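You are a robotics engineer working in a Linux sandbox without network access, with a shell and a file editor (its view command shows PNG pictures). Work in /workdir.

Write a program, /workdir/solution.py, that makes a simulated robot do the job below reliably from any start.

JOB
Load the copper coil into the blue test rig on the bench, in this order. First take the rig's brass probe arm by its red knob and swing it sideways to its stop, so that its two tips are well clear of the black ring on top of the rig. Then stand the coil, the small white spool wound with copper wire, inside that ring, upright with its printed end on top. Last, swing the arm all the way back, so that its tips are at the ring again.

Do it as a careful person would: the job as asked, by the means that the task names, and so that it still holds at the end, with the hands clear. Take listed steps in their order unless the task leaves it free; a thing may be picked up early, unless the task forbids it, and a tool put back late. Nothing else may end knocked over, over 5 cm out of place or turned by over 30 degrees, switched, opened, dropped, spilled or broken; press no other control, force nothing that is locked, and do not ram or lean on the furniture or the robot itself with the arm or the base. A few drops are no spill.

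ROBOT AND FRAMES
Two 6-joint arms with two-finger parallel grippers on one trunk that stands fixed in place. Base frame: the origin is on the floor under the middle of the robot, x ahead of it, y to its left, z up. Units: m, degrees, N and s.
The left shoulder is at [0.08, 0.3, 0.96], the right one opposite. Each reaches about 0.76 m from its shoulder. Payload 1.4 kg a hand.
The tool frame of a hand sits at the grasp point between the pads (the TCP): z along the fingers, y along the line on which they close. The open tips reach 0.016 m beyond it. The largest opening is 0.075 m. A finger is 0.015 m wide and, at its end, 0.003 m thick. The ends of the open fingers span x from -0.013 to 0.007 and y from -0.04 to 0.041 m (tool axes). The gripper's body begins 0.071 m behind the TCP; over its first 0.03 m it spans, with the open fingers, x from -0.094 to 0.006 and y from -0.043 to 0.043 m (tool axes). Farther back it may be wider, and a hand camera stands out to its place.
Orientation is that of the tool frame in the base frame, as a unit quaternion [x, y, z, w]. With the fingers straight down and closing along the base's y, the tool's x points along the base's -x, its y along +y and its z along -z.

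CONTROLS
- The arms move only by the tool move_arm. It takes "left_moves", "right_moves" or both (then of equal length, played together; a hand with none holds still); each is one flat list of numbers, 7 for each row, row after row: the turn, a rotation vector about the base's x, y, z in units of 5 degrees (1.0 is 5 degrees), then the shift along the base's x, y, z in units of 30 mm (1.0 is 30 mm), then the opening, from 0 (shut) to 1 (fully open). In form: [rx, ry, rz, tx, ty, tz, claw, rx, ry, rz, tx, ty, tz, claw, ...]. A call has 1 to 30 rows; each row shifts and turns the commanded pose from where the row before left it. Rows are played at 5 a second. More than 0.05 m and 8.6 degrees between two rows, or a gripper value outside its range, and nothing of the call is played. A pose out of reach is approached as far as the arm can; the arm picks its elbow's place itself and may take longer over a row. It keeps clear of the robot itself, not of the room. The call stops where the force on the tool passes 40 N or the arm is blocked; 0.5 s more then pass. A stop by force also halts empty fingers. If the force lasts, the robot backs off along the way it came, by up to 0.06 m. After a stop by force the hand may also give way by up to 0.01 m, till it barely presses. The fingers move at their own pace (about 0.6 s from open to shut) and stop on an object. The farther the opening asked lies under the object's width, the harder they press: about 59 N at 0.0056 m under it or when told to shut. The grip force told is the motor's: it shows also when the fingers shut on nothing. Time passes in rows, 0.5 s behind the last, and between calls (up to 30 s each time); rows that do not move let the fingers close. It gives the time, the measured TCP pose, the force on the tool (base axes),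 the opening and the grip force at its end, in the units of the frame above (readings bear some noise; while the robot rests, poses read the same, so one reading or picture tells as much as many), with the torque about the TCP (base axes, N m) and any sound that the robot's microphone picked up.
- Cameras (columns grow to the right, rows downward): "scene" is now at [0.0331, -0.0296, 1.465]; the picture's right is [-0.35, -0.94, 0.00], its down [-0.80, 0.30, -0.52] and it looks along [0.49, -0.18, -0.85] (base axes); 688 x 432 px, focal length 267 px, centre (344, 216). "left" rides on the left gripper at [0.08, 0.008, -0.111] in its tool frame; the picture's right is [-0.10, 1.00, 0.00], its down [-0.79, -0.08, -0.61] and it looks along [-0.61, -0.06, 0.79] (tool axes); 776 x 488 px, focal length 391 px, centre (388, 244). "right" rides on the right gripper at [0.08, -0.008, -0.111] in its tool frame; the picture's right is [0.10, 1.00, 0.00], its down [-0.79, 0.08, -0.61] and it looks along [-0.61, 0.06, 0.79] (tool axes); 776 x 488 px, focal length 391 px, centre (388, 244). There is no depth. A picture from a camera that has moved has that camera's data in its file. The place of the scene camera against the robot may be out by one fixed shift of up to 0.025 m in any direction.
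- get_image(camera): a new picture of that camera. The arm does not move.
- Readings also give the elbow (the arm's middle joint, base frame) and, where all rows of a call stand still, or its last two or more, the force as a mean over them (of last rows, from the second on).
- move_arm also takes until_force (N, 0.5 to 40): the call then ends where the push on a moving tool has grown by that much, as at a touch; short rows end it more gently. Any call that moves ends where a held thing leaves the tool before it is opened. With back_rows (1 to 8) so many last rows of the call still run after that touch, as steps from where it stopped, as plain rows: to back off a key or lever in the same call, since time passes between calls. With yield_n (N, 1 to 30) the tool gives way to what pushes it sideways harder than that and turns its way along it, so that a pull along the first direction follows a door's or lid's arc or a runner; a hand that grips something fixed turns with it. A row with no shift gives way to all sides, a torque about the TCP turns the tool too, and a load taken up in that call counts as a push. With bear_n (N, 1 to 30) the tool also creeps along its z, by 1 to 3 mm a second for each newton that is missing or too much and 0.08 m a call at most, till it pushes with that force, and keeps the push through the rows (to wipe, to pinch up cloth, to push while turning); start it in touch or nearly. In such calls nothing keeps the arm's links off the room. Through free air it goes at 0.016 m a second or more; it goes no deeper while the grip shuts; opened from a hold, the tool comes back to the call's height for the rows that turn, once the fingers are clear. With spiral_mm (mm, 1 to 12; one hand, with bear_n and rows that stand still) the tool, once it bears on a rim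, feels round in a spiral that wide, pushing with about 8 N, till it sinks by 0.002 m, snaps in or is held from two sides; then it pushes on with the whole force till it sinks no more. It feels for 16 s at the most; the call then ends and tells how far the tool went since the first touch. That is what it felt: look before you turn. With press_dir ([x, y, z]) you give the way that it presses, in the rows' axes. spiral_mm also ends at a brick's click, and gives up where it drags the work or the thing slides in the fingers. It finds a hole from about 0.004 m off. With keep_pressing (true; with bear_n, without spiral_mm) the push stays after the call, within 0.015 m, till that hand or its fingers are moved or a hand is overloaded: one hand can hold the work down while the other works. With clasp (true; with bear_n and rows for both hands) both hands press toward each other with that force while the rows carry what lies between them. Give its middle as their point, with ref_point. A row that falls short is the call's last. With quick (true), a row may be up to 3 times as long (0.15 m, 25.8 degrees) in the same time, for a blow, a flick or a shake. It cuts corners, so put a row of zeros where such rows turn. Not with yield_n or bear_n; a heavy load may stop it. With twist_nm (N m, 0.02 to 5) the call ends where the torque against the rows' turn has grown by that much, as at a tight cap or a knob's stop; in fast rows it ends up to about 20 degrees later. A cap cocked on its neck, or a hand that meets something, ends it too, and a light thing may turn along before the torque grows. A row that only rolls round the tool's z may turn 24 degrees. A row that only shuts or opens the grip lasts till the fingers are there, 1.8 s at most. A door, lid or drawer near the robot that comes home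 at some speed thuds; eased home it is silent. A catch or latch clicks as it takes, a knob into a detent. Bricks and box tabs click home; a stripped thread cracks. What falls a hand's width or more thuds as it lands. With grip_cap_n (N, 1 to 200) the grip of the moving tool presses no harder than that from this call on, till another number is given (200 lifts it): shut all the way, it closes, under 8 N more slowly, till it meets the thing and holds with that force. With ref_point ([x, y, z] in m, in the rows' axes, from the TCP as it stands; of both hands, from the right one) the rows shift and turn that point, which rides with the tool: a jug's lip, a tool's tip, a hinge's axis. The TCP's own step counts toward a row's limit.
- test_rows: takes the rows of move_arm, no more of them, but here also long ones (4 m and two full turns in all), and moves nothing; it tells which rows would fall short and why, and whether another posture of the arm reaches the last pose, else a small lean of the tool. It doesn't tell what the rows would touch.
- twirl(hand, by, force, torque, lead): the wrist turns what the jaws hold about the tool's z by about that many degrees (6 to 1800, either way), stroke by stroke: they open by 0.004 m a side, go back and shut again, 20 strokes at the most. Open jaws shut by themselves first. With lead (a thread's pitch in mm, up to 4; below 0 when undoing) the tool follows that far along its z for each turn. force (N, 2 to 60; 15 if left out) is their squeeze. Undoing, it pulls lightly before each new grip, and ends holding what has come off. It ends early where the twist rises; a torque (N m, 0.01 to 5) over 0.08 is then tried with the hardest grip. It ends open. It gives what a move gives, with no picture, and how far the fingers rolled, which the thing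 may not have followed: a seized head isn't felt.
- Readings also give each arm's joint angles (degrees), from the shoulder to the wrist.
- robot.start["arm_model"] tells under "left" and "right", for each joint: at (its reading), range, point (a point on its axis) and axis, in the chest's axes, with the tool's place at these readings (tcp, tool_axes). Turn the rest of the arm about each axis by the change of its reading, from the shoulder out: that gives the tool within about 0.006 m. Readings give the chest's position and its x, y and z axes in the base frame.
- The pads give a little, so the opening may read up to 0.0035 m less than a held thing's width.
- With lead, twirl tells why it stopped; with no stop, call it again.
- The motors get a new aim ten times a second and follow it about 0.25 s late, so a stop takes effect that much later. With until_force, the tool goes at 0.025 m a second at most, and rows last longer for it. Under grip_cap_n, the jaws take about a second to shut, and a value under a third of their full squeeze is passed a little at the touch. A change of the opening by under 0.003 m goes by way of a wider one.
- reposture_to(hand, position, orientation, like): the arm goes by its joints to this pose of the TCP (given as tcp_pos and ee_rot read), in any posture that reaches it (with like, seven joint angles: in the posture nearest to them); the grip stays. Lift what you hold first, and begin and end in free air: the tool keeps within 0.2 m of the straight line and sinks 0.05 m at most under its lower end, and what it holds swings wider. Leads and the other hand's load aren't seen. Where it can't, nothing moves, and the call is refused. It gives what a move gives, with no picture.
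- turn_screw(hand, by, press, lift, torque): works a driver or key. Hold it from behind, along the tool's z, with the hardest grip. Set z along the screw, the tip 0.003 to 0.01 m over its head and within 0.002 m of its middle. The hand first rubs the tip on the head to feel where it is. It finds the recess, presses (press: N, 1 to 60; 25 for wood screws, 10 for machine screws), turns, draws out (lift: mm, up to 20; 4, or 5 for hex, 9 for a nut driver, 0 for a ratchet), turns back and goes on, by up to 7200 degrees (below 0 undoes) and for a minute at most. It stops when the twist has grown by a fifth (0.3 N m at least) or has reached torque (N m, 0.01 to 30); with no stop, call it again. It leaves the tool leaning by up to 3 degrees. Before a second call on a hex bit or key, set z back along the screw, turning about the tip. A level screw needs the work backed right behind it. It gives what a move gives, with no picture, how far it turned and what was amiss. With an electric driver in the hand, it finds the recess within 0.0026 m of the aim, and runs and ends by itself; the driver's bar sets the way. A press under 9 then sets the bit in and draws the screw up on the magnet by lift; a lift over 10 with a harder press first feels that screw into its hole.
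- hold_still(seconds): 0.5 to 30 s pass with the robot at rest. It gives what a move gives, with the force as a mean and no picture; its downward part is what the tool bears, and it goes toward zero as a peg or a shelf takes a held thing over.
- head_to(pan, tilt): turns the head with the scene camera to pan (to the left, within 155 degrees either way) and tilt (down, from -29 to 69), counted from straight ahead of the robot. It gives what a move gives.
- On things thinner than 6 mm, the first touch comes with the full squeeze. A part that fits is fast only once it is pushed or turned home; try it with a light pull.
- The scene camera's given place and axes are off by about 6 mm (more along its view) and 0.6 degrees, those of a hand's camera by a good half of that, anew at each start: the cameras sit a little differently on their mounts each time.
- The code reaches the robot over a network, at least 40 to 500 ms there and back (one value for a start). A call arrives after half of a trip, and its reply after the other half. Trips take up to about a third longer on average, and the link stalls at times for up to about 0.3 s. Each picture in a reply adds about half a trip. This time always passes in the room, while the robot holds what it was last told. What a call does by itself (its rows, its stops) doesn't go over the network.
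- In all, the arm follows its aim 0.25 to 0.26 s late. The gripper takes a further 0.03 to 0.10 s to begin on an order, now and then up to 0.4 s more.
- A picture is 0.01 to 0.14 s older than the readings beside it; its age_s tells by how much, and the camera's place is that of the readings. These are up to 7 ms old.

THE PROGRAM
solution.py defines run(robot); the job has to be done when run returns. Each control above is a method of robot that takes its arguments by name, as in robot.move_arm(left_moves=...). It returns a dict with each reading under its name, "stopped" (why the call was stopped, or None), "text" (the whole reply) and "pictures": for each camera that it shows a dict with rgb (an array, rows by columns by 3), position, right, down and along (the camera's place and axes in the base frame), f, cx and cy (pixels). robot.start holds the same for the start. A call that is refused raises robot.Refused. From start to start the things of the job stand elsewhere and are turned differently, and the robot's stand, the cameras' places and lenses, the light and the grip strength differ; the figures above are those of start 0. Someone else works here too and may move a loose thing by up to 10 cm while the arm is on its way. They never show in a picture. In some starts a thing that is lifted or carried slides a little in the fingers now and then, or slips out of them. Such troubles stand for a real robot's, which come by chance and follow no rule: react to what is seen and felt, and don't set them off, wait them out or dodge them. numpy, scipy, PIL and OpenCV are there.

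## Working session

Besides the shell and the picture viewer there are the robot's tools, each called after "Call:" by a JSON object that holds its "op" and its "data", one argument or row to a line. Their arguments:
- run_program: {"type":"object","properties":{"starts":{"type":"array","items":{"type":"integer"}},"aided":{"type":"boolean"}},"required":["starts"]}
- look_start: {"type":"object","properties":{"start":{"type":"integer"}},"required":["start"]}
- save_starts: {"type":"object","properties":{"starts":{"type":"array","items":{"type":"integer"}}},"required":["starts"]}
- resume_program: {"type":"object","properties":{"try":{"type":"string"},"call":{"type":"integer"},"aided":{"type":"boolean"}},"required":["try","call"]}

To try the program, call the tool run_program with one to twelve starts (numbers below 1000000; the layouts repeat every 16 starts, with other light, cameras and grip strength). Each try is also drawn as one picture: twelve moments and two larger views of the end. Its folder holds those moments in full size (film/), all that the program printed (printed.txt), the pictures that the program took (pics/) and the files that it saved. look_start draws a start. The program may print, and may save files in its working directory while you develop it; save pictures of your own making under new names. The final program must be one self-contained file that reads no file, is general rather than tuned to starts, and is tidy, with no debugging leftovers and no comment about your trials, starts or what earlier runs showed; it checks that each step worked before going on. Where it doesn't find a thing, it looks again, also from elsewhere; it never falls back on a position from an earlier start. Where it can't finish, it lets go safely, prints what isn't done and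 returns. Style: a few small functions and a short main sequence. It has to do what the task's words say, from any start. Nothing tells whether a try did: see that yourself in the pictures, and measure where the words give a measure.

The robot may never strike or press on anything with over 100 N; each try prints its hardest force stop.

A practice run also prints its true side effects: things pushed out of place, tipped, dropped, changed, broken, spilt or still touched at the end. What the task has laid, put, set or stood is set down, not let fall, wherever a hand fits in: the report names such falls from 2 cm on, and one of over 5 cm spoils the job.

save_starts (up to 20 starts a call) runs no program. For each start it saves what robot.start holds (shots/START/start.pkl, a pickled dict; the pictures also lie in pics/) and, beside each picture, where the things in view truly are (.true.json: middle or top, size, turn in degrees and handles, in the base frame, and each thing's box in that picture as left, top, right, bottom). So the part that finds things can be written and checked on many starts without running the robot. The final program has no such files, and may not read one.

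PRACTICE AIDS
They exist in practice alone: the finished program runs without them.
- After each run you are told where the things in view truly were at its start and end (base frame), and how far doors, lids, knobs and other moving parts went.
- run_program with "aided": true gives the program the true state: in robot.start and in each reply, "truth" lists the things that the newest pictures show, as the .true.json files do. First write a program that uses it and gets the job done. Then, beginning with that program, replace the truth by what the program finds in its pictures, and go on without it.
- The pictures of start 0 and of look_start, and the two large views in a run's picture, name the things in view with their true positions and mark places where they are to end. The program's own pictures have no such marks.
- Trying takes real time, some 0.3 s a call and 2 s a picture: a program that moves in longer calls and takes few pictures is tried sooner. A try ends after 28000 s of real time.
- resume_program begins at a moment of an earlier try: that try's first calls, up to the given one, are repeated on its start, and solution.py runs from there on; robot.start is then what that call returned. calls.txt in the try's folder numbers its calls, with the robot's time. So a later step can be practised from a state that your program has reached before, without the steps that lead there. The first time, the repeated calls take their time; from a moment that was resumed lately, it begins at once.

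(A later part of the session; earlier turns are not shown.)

```bash
cd /workdir; cat dev/core.py
```

```text
"""Load the copper coil into the test rig: swing the probe arm clear, stand the coil in the ring, swing it back.

The scene camera finds things roughly. The hand cameras then fit each thing's outline and guide the last
centimetres, since the arms' readings are off by some millimetres and degrees. Units: m, degrees, N.
"""
import cv2
import numpy as np
from scipy.spatial import ConvexHull, KDTree
from scipy.spatial.transform import Rotation

UP = np.array([0.0, 0.0, 1.0])
STILL = np.zeros(3)
CELL = 0.002

# The bench, the rig and the coil. Places on the rig count from the middle of the ring's floor.
BENCH_Z, RIG_Z, BAR_Z, KNOB_Z = 0.86, 0.935, 0.968, 0.978
RIG_CORNERS = np.array([[-0.12, -0.13], [0.12, 0.1]])
RIG_CONTROLS = np.array([[-140, -60, -40], [-140, -80, -40], [-146, -103, -50], [-146, -117, -50]]) / 1000
RING_INNER, RING_OUTER, RING_HEIGHT = 0.046, 0.058, 0.012
KNOB_HALF, KNOB_TO_PIVOT, ARM_TRAVEL = np.array([0.01, 0.01, 0.012]), 0.1, 60.0
COIL_RADIUS, COIL_HALF, FLANGE, WINDING = 0.028, 0.014, 0.003, 0.0215

# One side of the open hand, in tool axes: the end of a finger, and the points that stand out farthest.
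FINGER_END = np.array([[6, 37.5, 14], [6, 39.5, 13.5], [-5, 37.5, 15], [-27, 37.5, -9], [6, 44, -13]]) / 1000
HAND_EDGE = np.array([[6, 40, 14], [-5, 40, 15], [-27, 43, -9], [-45, 46, -28], [6, 46, -9], [6, 54, -30],
                      [6, 62, -50], [92, 15, -100], [92, 15, -125]]) / 1000
MAX_OPENING = 0.075


class Trouble(Exception):
    """A step did not work out."""


# ---------------------------------------------------------------- geometry

def ahead(yaw):
    return np.array([np.cos(np.radians(yaw)), np.sin(np.radians(yaw)), 0.0])


def bearing(vector):
    return np.degrees(np.arctan2(vector[1], vector[0]))


def turned(yaw):
    return Rotation.from_euler("z", yaw, degrees=True)


def attitude(yaw, lean):
    """A hand that closes level, faces toward yaw and leans its fingers forward from straight down."""
    return Rotation.from_euler("ZY", [yaw, 180 - lean], degrees=True)


def within(places, centre, radius):
    return np.linalg.norm((places - centre)[..., :2], axis=-1) < radius


def drum(radius, low, high):
    return np.array([radius * ahead(yaw) + z * UP for z in (low, high) for yaw in np.arange(0, 360, 7.5)])


def bevelled_block(half, bevel):
    signs = np.array([[x, y, z] for x in (-1, 1) for y in (-1, 1) for z in (-1, 1)])
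    return np.vstack([signs * (half - bevel * (1 - axis)) for axis in np.eye(3)])


# ---------------------------------------------------------------- pictures

def take_picture(robot, camera, shift):
    """A picture whose camera's place is corrected by shift, with its log brightness per colour as tone."""
    pic = robot.get_image(camera=camera)["pictures"][camera]
    rgb = cv2.GaussianBlur(pic["rgb"].astype(np.float32) / 255, (0, 0), 0.7)
    return dict(pic, position=pic["position"] + shift, smooth=rgb, tone=np.log(rgb + 0.08))


def project(pic, points):
    seen = (points - pic["position"]) @ np.array([pic["right"], pic["down"], pic["along"]]).T
    pixels = pic["f"] * seen[..., :2] / np.maximum(seen[..., 2:], 1e-3) + [pic["cx"] - 0.5, pic["cy"] - 0.5]
    return pixels.astype(np.float32)


def sample(image, pixels):
    return cv2.remap(image, pixels, None, cv2.INTER_LINEAR, borderMode=cv2.BORDER_REPLICATE)


def ramp(x, low, high):
    return np.clip((x - low) / (high - low), 0, 1)


# ---------------------------------------------------------------- the hand cameras

def outline(pic, solid, count=60):
    """Evenly spaced points on the outline of a convex solid, and their outward normals in the picture."""
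    pixels = project(pic, solid)
    start = ConvexHull(pixels).vertices
    end = np.roll(start, -1)
    edges = pixels[end] - pixels[start]
    lengths = np.linalg.norm(edges, axis=1)
    at = np.interp(np.linspace(0, lengths.sum(), count, endpoint=False),
                   np.r_[0, lengths.cumsum()], np.arange(len(start) + 1))
    i, part = at.astype(int), (at % 1)[:, None]
    normals = (edges / lengths[:, None])[i, ::-1] * np.float32([1, -1])
    return solid[start[i]] * (1 - part) + solid[end[i]] * part, normals


def tilts(poses):
    return Rotation.from_rotvec(poses[..., 3:] @ np.eye(3)[:2])


def match(pic, parts, poses, gap):
    """For each pose (x, y, z and two tilts), how clearly each part's image drops across that part's outline."""
    first, turns, score = tilts(poses[0]), tilts(poses).as_matrix().transpose(0, 2, 1), 0
    for solid, image in parts:
        points, normals = outline(pic, first.apply(solid) + poses[0, :3])
        pixels = project(pic, first.inv().apply(points - poses[0, :3]) @ turns + poses[:, None, :3])
        image = cv2.GaussianBlur(image, (0, 0), gap / 2)
        drop = sample(image, pixels - gap * normals) - sample(image, pixels + gap * normals)
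        score += np.tanh(np.maximum(drop, 0)).mean(axis=1) / len(parts)
    return score


def fit(pic, parts, guess, spread, tilt, least, name):
    """The place and tilt of a thing near guess, by a random search that narrows round its best poses."""
    rng = np.random.default_rng(0)
    middle, scale = np.r_[guess, 0, 0], np.r_[[spread] * 3, [np.radians(tilt)] * 2]
    poses = np.vstack([middle, rng.normal(middle, scale, (8000, 5))])
    for gap in np.geomspace(9, 1.5, 14).tolist():
        score = match(pic, parts, poses, gap) - 0.005 * (((poses - middle) / scale) ** 2).sum(axis=1)
        best = poses[np.argsort(-score)[:40]]
        ray = best[0, :3] - pic["position"]
        noise = rng.normal(0, 0.6 * gap / pic["f"], (800, 6))
        steps = np.c_[noise[:, :3] * np.linalg.norm(ray) + 4 * noise[:, 5:] * ray, 0.7 * tilt * noise[:, 3:5]]
        poses = np.vstack([best, np.tile(best, (20, 1)) + steps])
    if score.max() < least:
        raise Trouble(f"the hand camera does not see the {name}")
    pose = best[:10].mean(axis=0)
    return pose[:3], tilts(pose)


def see_knob(pic, guess, yaw, spread):
    red, green, _ = cv2.split(pic["tone"])
    parts = [(turned(yaw).apply(bevelled_block(KNOB_HALF, 0.003)), 2 * (red - green))]
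    return fit(pic, parts, guess, spread, 0.5, 0.45, "knob")[0]


def see_coil(pic, guess, spread):
    red, _, blue = cv2.split(pic["tone"])
    parts = [(drum(COIL_RADIUS, COIL_HALF - FLANGE, COIL_HALF), 2 * blue),
             (drum(COIL_RADIUS, -COIL_HALF, FLANGE - COIL_HALF), 2 * blue),
             (drum(WINDING, FLANGE - COIL_HALF, FLANGE), 2.5 * (red - blue))]
    return fit(pic, parts, guess, spread, 4, 0.35, "coil")


def see_held_coil(pic, guess):
    """Between the fingers the coil's top is edge-on and in shade, so only its lower half is fitted."""
    blue = pic["tone"][..., 2]
    parts = [(drum(COIL_RADIUS, -COIL_HALF, FLANGE - COIL_HALF), 2 * blue),
             (drum(WINDING, FLANGE - COIL_HALF, FLANGE), -1.5 * blue)]
    return fit(pic, parts, guess, 0.005, 5, 0.3, "held coil")


def see_ring(pic, guess, spread):
    blue = 4 * pic["tone"][..., 2]
    parts = [(drum(RING_OUTER, 0, RING_HEIGHT), -blue),
             (drum(RING_INNER, RING_HEIGHT, RING_HEIGHT), blue), (drum(RING_INNER, 0, 0), blue)]
    return fit(pic, parts, guess, spread, 3, 0.3, "ring")


def see_leads(pic, coil, tilt):
    """The yaw of the coil's two wire leads, which lie square to the side of its top that bears the print."""
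    sides = np.array([ahead(yaw) for yaw in range(0, 360, 3)])
    top = sides[:, None] * np.arange(0.011, 0.0235, 0.0005)[:, None] + COIL_HALF * UP
    tone = sample(pic["tone"][..., 1], project(pic, coil + top @ tilt.as_matrix().T))
    ink = np.abs(tone - cv2.medianBlur(tone, 5)).mean(axis=1) @ sides / len(sides)
    print("INK", np.linalg.norm(ink), bearing(ink) + 84)
    return bearing(ink) + 84


# ---------------------------------------------------------------- the scene camera

def colours(pic):
    """Maps from 0 to 1 of the rig's blue, the knob's red and the arm's brass, with the palest parts taken as grey."""
    palest = pic["smooth"].min(axis=2)
    grey = np.median(pic["smooth"][palest > np.percentile(palest, 80)], axis=0)
    rgb = pic["smooth"] * (grey.mean() / grey)
    r, g, b = cv2.split(rgb / (rgb.max(axis=2, keepdims=True) + 0.1))
    return dict(blue=ramp(b - r, 0.08, 0.22), red=ramp(r - g - 1.7 * np.maximum(g - b, 0), 0.1, 0.45),
                brass=ramp(g - b, 0.1, 0.3) * ramp(r - g, -0.06, 0))


def plan_view(pic, image, z):
    """A grid of places on the level z, and the image as seen there from straight above."""
    x, y = np.meshgrid(np.arange(0.15, 0.85, CELL), np.arange(-0.6, 0.6, CELL), indexing="ij")
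    places = np.dstack([x, y, np.full_like(x, z)])
    return places, sample(image, project(pic, places))


def band(view, inner, outer):
    """The mean of a plan view between two radii round each place."""
    steps = np.arange(-40, 41) * CELL
    radius = np.hypot(steps, steps[:, None])
    kernel = ((radius >= inner) & (radius <= outer)).astype(np.float32)
    return cv2.filter2D(view, -1, kernel / kernel.sum())


def peak(places, score, least, name):
    if score.max() < least:
        raise Trouble(f"the scene camera does not see the {name}")
    return places.reshape(-1, 3)[score.argmax()]


class Scene:
    """What the head camera sees. shift is what a hand camera has shown its places to be off by."""

    def __init__(self, robot):
        self.robot, self.shift, self.rig_yaw = robot, np.zeros(3), 0.0
        self.pic = self.ring = None

    def survey(self, find):
        """Take a picture and return what find makes of it; the head turns elsewhere until the things are seen."""
        for pan, tilt in ((0, 52), (15, 45), (-15, 60)):
            self.robot.head_to(pan=pan, tilt=tilt)
            pic = take_picture(self.robot, "scene", self.shift)
            self.pic = dict(pic, **colours(pic))
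            try:
                self.ring = self.find_ring()
                return find()
            except Trouble as trouble:
                failure = trouble
        raise failure

    def on_rig(self, places, margin=0.0):
        local = ((places - self.ring) @ turned(self.rig_yaw).as_matrix())[..., :2]
        return ((local > RIG_CORNERS[0] - margin) & (local < RIG_CORNERS[1] + margin)).all(axis=-1)

    def find_ring(self):
        """The middle of the ring's floor: a dark band with blue inside and outside."""
        places, tone = plan_view(self.pic, self.pic["tone"][..., 2], RIG_Z + 0.005)
        _, blue = plan_view(self.pic, self.pic["blue"], RIG_Z + 0.005)
        contrast = np.minimum(band(tone, 0.03, 0.038), band(tone, 0.066, 0.072)) - band(tone, 0.047, 0.056)
        return peak(places, contrast * band(blue, 0.066, 0.072), 0.25, "ring") - 0.005 * UP

    def find_arm(self):
        """The red knob, and the yaw of the brass bar from the knob toward the tips."""
        places, red = plan_view(self.pic, self.pic["red"], KNOB_Z)
        _, brass = plan_view(self.pic, self.pic["brass"], KNOB_Z)
        score = band(red, 0, 0.012) * (band(brass, 0.02, 0.04) > 0.02) * within(places, self.ring, 0.25)
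        knob = peak(places, score, 0.4, "knob")
        places, brass = plan_view(self.pic, self.pic["brass"], BAR_Z)
        bar = places[(brass > 0.5) & within(places, knob, 0.24) & within(places, self.ring, 0.2)]
        if len(bar) < 100:
            raise Trouble("the scene camera does not see the probe arm")
        line = cv2.fitLine(bar[:, :2].astype(np.float32), cv2.DIST_WELSCH, 0.01, 1e-4, 1e-4).ravel()[:2]
        return knob, bearing(line * np.sign(line @ (bar.mean(axis=0) - knob)[:2]))

    def find_coil(self):
        """The middle of the coil, on the bench or on the rig: a white disc with nothing white round it."""
        levels = []
        for floor in (BENCH_Z, RIG_Z):
            places, pale = plan_view(self.pic, self.pic["tone"].min(axis=2), floor + 2 * COIL_HALF)
            white = ramp(pale - np.median(pale[within(places, self.ring, 0.25)]), 0.35, 0.65)
            score = band(white, 0.008, 0.026) - 2 * band(white, 0.036, 0.046)
            possible = (self.on_rig(places) == (floor == RIG_Z)) & within(places, self.ring, 0.45)
            levels.append((places, score * possible))
        places, scores = map(np.array, zip(*levels))
        return peak(places, scores, 0.55, "coil") - COIL_HALF * UP

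    def clutter(self, coil):
        """Points that the rig fills, or other things may fill, on the surface that the coil stands on."""
        floor = coil[2] - COIL_HALF
        places, tone = plan_view(self.pic, self.pic["tone"], floor)
        rig, heights = self.on_rig(places), np.arange(0.01, 0.075, 0.01)[:, None, None]
        surface = rig if floor > BENCH_Z + 0.01 else within(places, self.ring, 0.28) & ~rig
        bare = np.abs(tone - np.median(tone[surface], axis=0)).max(axis=2) < 0.4
        hidden = places[~bare & (bare.mean(axis=1, keepdims=True) > 0.3) & within(places, coil, 0.2)]
        rays = hidden + heights * (self.pic["position"] - hidden) / (self.pic["position"][2] - floor)
        known = within(rays[:3], coil, 0.042).any(axis=0) | self.on_rig(rays, 0.02).any(axis=0)
        body = places[rig & within(places, coil, 0.2)] * [1, 1, 0] + (BENCH_Z + heights) * UP
        controls = self.ring + turned(self.rig_yaw).apply(RIG_CONTROLS)
        return np.vstack([*rays[:, ~known], *body, controls])


# ---------------------------------------------------------------- the hands

class Hand:
    def __init__(self, robot, side):
        self.robot, self.side, self.reading = robot, side, robot.start
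        self.opening, self.camera_shift = 1.0, np.zeros(3)
        self.shoulder = np.add(robot.start["chest position"], robot.start["arm_model"][side]["point"][0])

    @property
    def position(self):
        return np.array(self.reading[self.side + "_tcp_pos"])

    @property
    def rotation(self):
        return Rotation.from_quat(self.reading[self.side + "_ee_rot"])

    def holds(self, width):
        return self.opening == 0 and -0.005 < self.reading[self.side + "_grip_width"] - width < 0.002

    def reach_to(self, place):
        return np.linalg.norm((place - self.shoulder)[:2])

    def play(self, turn, shift, count, **options):
        """Turn (a rotation vector) and shift the hand in so many even rows."""
        row = [*(turn / (5 * count)), *(shift / (0.03 * count)), self.opening]
        self.reading = self.robot.move_arm(**{self.side + "_moves": [float(x) for x in row] * count}, **options)
        if self.reading["stopped"]:
            raise Trouble(f"the {self.side} hand was stopped: {self.reading['stopped']}")

    def move(self, place, rotation=None, step=0.03, tolerance=0.012):
        """Go straight to a pose and make up for what the soft joints leave over; back off if something is in the way."""
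        rotation = rotation or self.rotation
        for correction in range(4):
            shift, turn = place - self.position, (rotation * self.rotation.inv()).as_rotvec(degrees=True)
            count = int(np.clip(np.ceil(max(np.linalg.norm(shift), np.linalg.norm(turn) / 200) / step), 1, 30))
            self.play(turn, shift, count)
            miss = np.linalg.norm(place - self.position)
            if miss < tolerance:
                return
            if correction and miss > tolerance + 0.008:
                self.play(-turn, -shift, count)
                raise Trouble(f"the {self.side} hand does not get to its place")

    def grip(self, opening, force=30):
        self.opening = opening / MAX_OPENING
        self.play(STILL, STILL, 2, grip_cap_n=force)

    def look(self):
        return take_picture(self.robot, self.side, self.rotation.apply(self.camera_shift))

    def park(self):
        """Rise clear of the bench, then wait beside it with open fingers, out of the scene camera's view."""
        fingers = self.rotation.apply(UP)
        rise = max(1.03 - self.position[2], 0)
        if fingers[2] < -0.97:
            self.move(self.position + rise * UP, attitude(0, 15))
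        elif rise:
            self.move(self.position + rise * (UP - 0.2 * ahead(bearing(fingers))), tolerance=0.02)
        self.opening = 1.0
        self.move(np.array([0.33, 1.2 * self.shoulder[1], 1.12]), attitude(0, 50), tolerance=0.02)

    def calibrate(self):
        """Find where the camera sits on this hand, from its picture of the open fingers against the wall."""
        self.park()
        pic = self.look()
        parts = [(self.rotation.apply(FINGER_END * [1, side, 1]), -1.5 * pic["tone"][..., 1]) for side in (-1, 1)]
        seen, _ = fit(pic, parts, self.position, 0.004, 0.2, 0.2, "fingers")
        self.camera_shift += self.rotation.inv().apply(self.position - seen)


# ---------------------------------------------------------------- the probe arm

def take_knob(hand, knob, yaw):
    rotation = attitude(yaw, 45)
    hand.move(knob - 0.04 * ahead(yaw) + 0.065 * UP, rotation)
    knob = see_knob(hand.look(), knob, yaw, 0.018)
    hand.move(knob - 0.01 * ahead(yaw) + 0.038 * UP, rotation, tolerance=0.006)
    for _ in range(3):
        knob = see_knob(hand.look(), knob, yaw, 0.006)
        if np.linalg.norm(knob - hand.position) < 0.005:
            break
        hand.move(knob, rotation, step=0.012, tolerance=0.003)
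    hand.grip(0, force=15)
    if not hand.holds(2 * KNOB_HALF[1]):
        raise Trouble("the fingers missed the knob")


def swing_arm(hand, scene, goal, way):
    """Swing the probe arm by its knob, to the left (way 1) or right (-1), against its stop at the yaw goal."""
    knob, yaw = scene.survey(scene.find_arm)
    try:
        take_knob(hand, knob, yaw)
        scene.shift += (hand.position - knob) * [1, 1, 0]
        pivot = KNOB_TO_PIVOT * ahead(yaw)
        hand.play((goal - yaw) * UP, STILL, int(abs(goal - yaw) / 3) + 1, ref_point=pivot.tolist())
        before, onward = hand.position, ahead(goal - 90 * way)
        hand.play(STILL, 0.012 * onward, 4)
        at_stop = (hand.position - before) @ onward < 0.008
    finally:
        hand.grip(MAX_OPENING)
        hand.park()
    _, yaw = scene.survey(scene.find_arm)
    if not at_stop or abs(goal - yaw) > 4:
        raise Trouble("the probe arm is not at its stop")


# ---------------------------------------------------------------- the coil

def grasp_place(coil, yaw):
    return coil + 0.006 * UP - 0.003 * ahead(yaw)


def grasp_yaw(hand, coil, leads, clutter, lean, failed):
    """A yaw within reach that keeps the fingers off the leads and the hand away from other things."""
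    others, edge = KDTree(clutter), np.vstack([HAND_EDGE, HAND_EDGE * [1, -1, 1]])
    straight, freedom = bearing(coil - hand.shoulder), np.clip(300 * (0.72 - hand.reach_to(coil)), 10, 75)

    def cost(yaw):
        gaps, _ = others.query(grasp_place(coil, yaw) + attitude(yaw, lean).apply(edge))
        crowding = (ramp(gaps, 0.025, 0.004) ** 3).sum()
        on_leads = ramp(abs((yaw - leads) % 180 - 90), 45, 25) ** 3 + ramp(abs((yaw - leads) % 180 - 90), 28, 20) * 3
        return crowding + on_leads + sum(ramp(abs(yaw - bad), 25, 0) for bad in failed) + 1e-4 * (yaw - straight / 3) ** 2

    yaws = np.arange(max(straight - freedom, -60), min(straight + freedom, 60), 2)
    print("COST", [(int(y), round(float(cost(y)), 1)) for y in yaws[::4]])
    return min(yaws, key=cost)


def pick_coil(hand, scene, coil, lean, failed):
    """Grip the coil deep from above, looking again on the way down in case it has been shifted."""
    clutter = scene.clutter(coil) - coil
    view = coil - 0.03 * ahead(0) + 0.11 * UP
    hand.move(view + 0.04 * UP, attitude(0, 30))
    hand.move(view, attitude(0, 25))
    pic = hand.look()
    coil, tilt = see_coil(pic, coil, 0.015)
    yaw = grasp_yaw(hand, coil, see_leads(pic, coil, tilt), clutter + coil, lean, failed)
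    rotation = attitude(yaw, lean)
    for height, leeway in ((0.06, 0.015), (0.038, 0.006)):
        hand.move(grasp_place(coil, yaw) + height * UP, rotation, step=0.02, tolerance=0.006)
        before, (coil, _) = coil, see_coil(hand.look(), coil, 0.008)
        if np.linalg.norm(coil - before) > leeway:
            raise Trouble("the coil has moved")
    failed.append(yaw)
    hand.move(grasp_place(coil, yaw) + 0.024 * UP, rotation, step=0.012, tolerance=0.003)
    hand.move(grasp_place(coil, yaw), rotation, step=0.012, tolerance=0.0025)
    hand.grip(0, force=35)
    if not hand.holds(2 * COIL_RADIUS):
        raise Trouble("the fingers missed the coil")
    failed.clear()


def lower_into_ring(hand, ring, yaw, rotation):
    """Line the held coil up with the ring, both seen in the same picture, and set it down."""
    for height, spread in ((0.028, 0.012), (0.018, 0.006), (0.001, 0.006)):
        if not hand.holds(2 * COIL_RADIUS):
            raise Trouble("the coil has left the fingers")
        pic = hand.look()
        coil, _ = see_held_coil(pic, hand.position - grasp_place(STILL, yaw))
        ring, tilt = see_ring(pic, ring, spread)
        goal = ring + tilt.apply((COIL_HALF + height) * UP)
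        hand.move(hand.position + goal - coil, rotation, step=0.01, tolerance=0.003)
    hand.play(STILL, -0.005 * UP, 2)


def place_coil(hand, scene, lean):
    """Carry the held coil in over the rig's front and into the ring; if that fails, take it back the same way."""
    yaw = np.clip(bearing(scene.ring - hand.shoulder), scene.rig_yaw - 30, scene.rig_yaw + 15)
    rotation, over_ring = attitude(yaw, lean), scene.ring + 0.06 * UP
    route = [(np.r_[hand.position[:2], over_ring[2]] - 0.015 * ahead(scene.rig_yaw), hand.rotation),
             (over_ring - 0.16 * ahead(min(yaw, scene.rig_yaw)), rotation),
             (over_ring - 0.06 * ahead(yaw), rotation)]
    way_back = [(hand.position, hand.rotation)]
    try:
        for pose in route:
            hand.move(*pose, step=0.02)
            way_back.insert(0, pose)
        way_back.insert(0, (over_ring, rotation))
        lower_into_ring(hand, scene.ring, yaw, rotation)
    except Trouble:
        for pose in way_back if hand.holds(2 * COIL_RADIUS) else []:
            hand.move(*pose, step=0.02, tolerance=0.005)
        raise


def load_coil(hands, scene, failed):
    coil = scene.survey(scene.find_coil)
    hand = min(hands, key=lambda h: max(h.reach_to(scene.ring), h.reach_to(coil) + 0.05) - 0.01 * (h.side == "left"))
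    lean = max(45, 50 + 200 * (hand.reach_to(scene.ring) - 0.618))
    try:
        pick_coil(hand, scene, coil, lean, failed)
        place_coil(hand, scene, lean)
    finally:
        hand.grip(0.068)
        hand.park()
    if np.linalg.norm(scene.survey(scene.find_coil) - scene.ring - COIL_HALF * UP) > 0.016:
        raise Trouble("the coil is not in the ring")


# ---------------------------------------------------------------- the job

def attempt(step, *arguments, tries=5):
    for left in reversed(range(tries)):
        try:
            return step(*arguments)
        except Trouble as trouble:
            if not left:
                raise
            print(f"Trying again: {trouble}.")


def run(robot):
    hands = _, right = Hand(robot, "left"), Hand(robot, "right")
    scene = Scene(robot)
    to_do = ["swing the probe arm clear", "stand the coil in the ring", "swing the probe arm back"]
    try:
        for hand in hands:
            attempt(hand.calibrate)
        _, shut = scene.survey(scene.find_arm)
        scene.rig_yaw = shut - ARM_TRAVEL
        attempt(swing_arm, right, scene, scene.rig_yaw, -1)
        to_do.pop(0)
        attempt(load_coil, hands, scene, [])
        to_do.pop(0)
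        attempt(swing_arm, right, scene, shut, 1)
    except (Trouble, robot.Refused) as trouble:
        print(f"Gave up: {trouble}. Not done: {', '.join(to_do)}.")
```

```bash
cd /workdir; cat dev/wrap.py; cat dev/ov.py; ls runs | tail -20
```

```text
# ================= development logging only =================
import pickle as _pk, traceback as _tb, builtins as _bi
_L=open('dev.txt','w'); _FITS=[]; _T={}
def _log(*a): _bi.print(*a,file=_L); _L.flush()
def print(*a):
    _log('PRINT',*a)
    if not str(a[0]).isupper(): _bi.print(*a)
def _r(v,k=1000): return np.round(np.array(v)*k).astype(int).tolist()
def _tr():
    c=_T.get('inductor coil'); a=_T.get('driver test rig contact arm')
    return (f" | {_r(c['centre'])} t{c.get('tilt')} y{c.get('yaw')}" if c else '')+(f" a{a['now']:.0f}" if a else '')
class _R:
    def __init__(s,r): s.r=r; s.start=r.start; s.Refused=r.Refused; s.n=0
    def __getattr__(s,name):
        def call(**k):
            out=getattr(s.r,name)(**k); s.n+=1
            for t in out.get('truth',[]): _T[t['name']]=t
            if name=='move_arm':
                h='left' if 'left_moves' in k else 'right'; R=Rotation.from_quat(out[h+'_ee_rot']); z=R.apply([0,0,1]); y=R.apply([0,1,0])
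                ex=[l for l in out['text'].split('\n') if not l.startswith(('time','left_','right_','chest','head pan')) and 'joints allow' not in l]
                _log(f"{s.n} t={out['time']} {h[0]} n={len(k[h+'_moves'])//7} p={_r(out[h+'_tcp_pos'])} yaw={np.degrees(np.arctan2(-y[0],y[1])):.0f} lean={np.degrees(np.arccos(min(1,-z[2]))):.0f} F={_r(out[h+'_ft_force'],1)} w={out[h+'_grip_width']}"+_tr(),*ex)
            _T['n']=s.n
            return out
        return call
_fit=fit; _match=match; _S=[0]
def match(*a):
    s=_match(*a); _S[0]=s.max(); return s
def fit(pic,parts,guess,spread,tilt,least,name,*a,**k):
    c,R=_fit(pic,parts,guess,spread,tilt,-1,name,*a,**k)
    _log(f"   FIT {name} #{len(_FITS)} at={_r(c)} d={_r(c-guess)} tilt={_r(R.as_rotvec(degrees=True)[:2],1)} score={_S[0]:.2f}"+_tr())
    _FITS.append(dict(name=name,pic={k:pic[k] for k in('position','right','down','along','f','cx','cy')},jpg=cv2.imencode('.png',pic['rgb'])[1],solids=[p[0] for p in parts],guess=guess,spread=spread,c=c,rv=R.as_rotvec(),score=_S[0],call=_T.get('n'),truth=dict(_T)))
    if _S[0]<least: raise Trouble(f"the hand camera does not see the {name}")
    return c,R
_peak=peak
def peak(places,score,least,name):
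    p=places.reshape(-1,3)[score.argmax()]; sec=np.where(within(places,p,.06),-9,score).max()
    _log(f"   PEAK {name} at={_r(p)} score={score.max():.2f} second={sec:.2f}"+_tr())
    return _peak(places,score,least,name)
_fa=Scene.find_arm
def _fa2(s):
    o=_fa(s); _log(f"   ARMYAW {o[1]:.1f}"); return o
Scene.find_arm=_fa2
_run=run
def run(robot):
    try: _run(_R(robot))
    except Exception: _log(_tb.format_exc()); raise
    finally: _pk.dump(_FITS,open('fits.pkl','wb'))
import sys; sys.path.insert(0,'/workdir/dev')
import pickle, cv2, numpy as np
from core import project, outline, Rotation
from PIL import Image, ImageDraw
def overlay(f,half=(200,150),scale=1.0):
    im=cv2.imdecode(f['jpg'],1).copy(); pic=f['pic']; R=Rotation.from_rotvec(f['rv'])
    for s in f['solids']:
        p,n=outline(pic,R.apply(s)+f['c'],120)
        for u,v in project(pic,p):
            if 0<=u<im.shape[1]-1 and 0<=v<im.shape[0]-1: im[int(round(v)),int(round(u))]=(0,255,0)
    u,v=project(pic,f['c']).round().astype(int); u=np.clip(u,half[0],im.shape[1]-half[0]); v=np.clip(v,half[1],im.shape[0]-half[1])
    im=im[v-half[1]:v+half[1],u-half[0]:u+half[0]][::-1,::-1]
    return Image.fromarray(im.copy()).resize((int(2*half[0]*scale),int(2*half[1]*scale)),Image.LANCZOS)
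def sheet(items,out,cols=4,half=(200,150),scale=1.0):
    w,h=int(2*half[0]*scale),int(2*half[1]*scale); W=Image.new('RGB',(w*cols,h*((len(items)+cols-1)//cols)))
    for i,(lab,f) in enumerate(items):
        im=overlay(f,half,scale); ImageDraw.Draw(im).text((3,3),f"{lab} {f['name']} {f['score']:.2f}",fill=(255,255,0)); W.paste(im,((i%cols)*w,(i//cols)*h))
    W.save(out)
if __name__=='__main__':
    items=[]
    for a in sys.argv[2:]:
        r,ids=a.split(':'); import glob
        F=pickle.load(open(glob.glob('/workdir/runs/%03d_start%s/fits.pkl'%(int(r.split('.')[0]),r.split('.')[1] if '.' in r else '*'))[0],'rb'))
        ids=range(len(F)) if ids=='all' else [i for i,f in enumerate(F) if f['name']==ids] if ids.isalpha() else map(int,ids.split(','))
        items+=[(f'{r}#{i}',F[i]) for i in ids]
    sheet(items,sys.argv[1])
002_start0
003_start0
004_start0
005_start0
006_start0
007_start0
008_start0
008_start1
008_start4
008_start9
009_start11
009_start2
009_start3
009_start5
009_start6
009_start7
009_start8
009_start9
```

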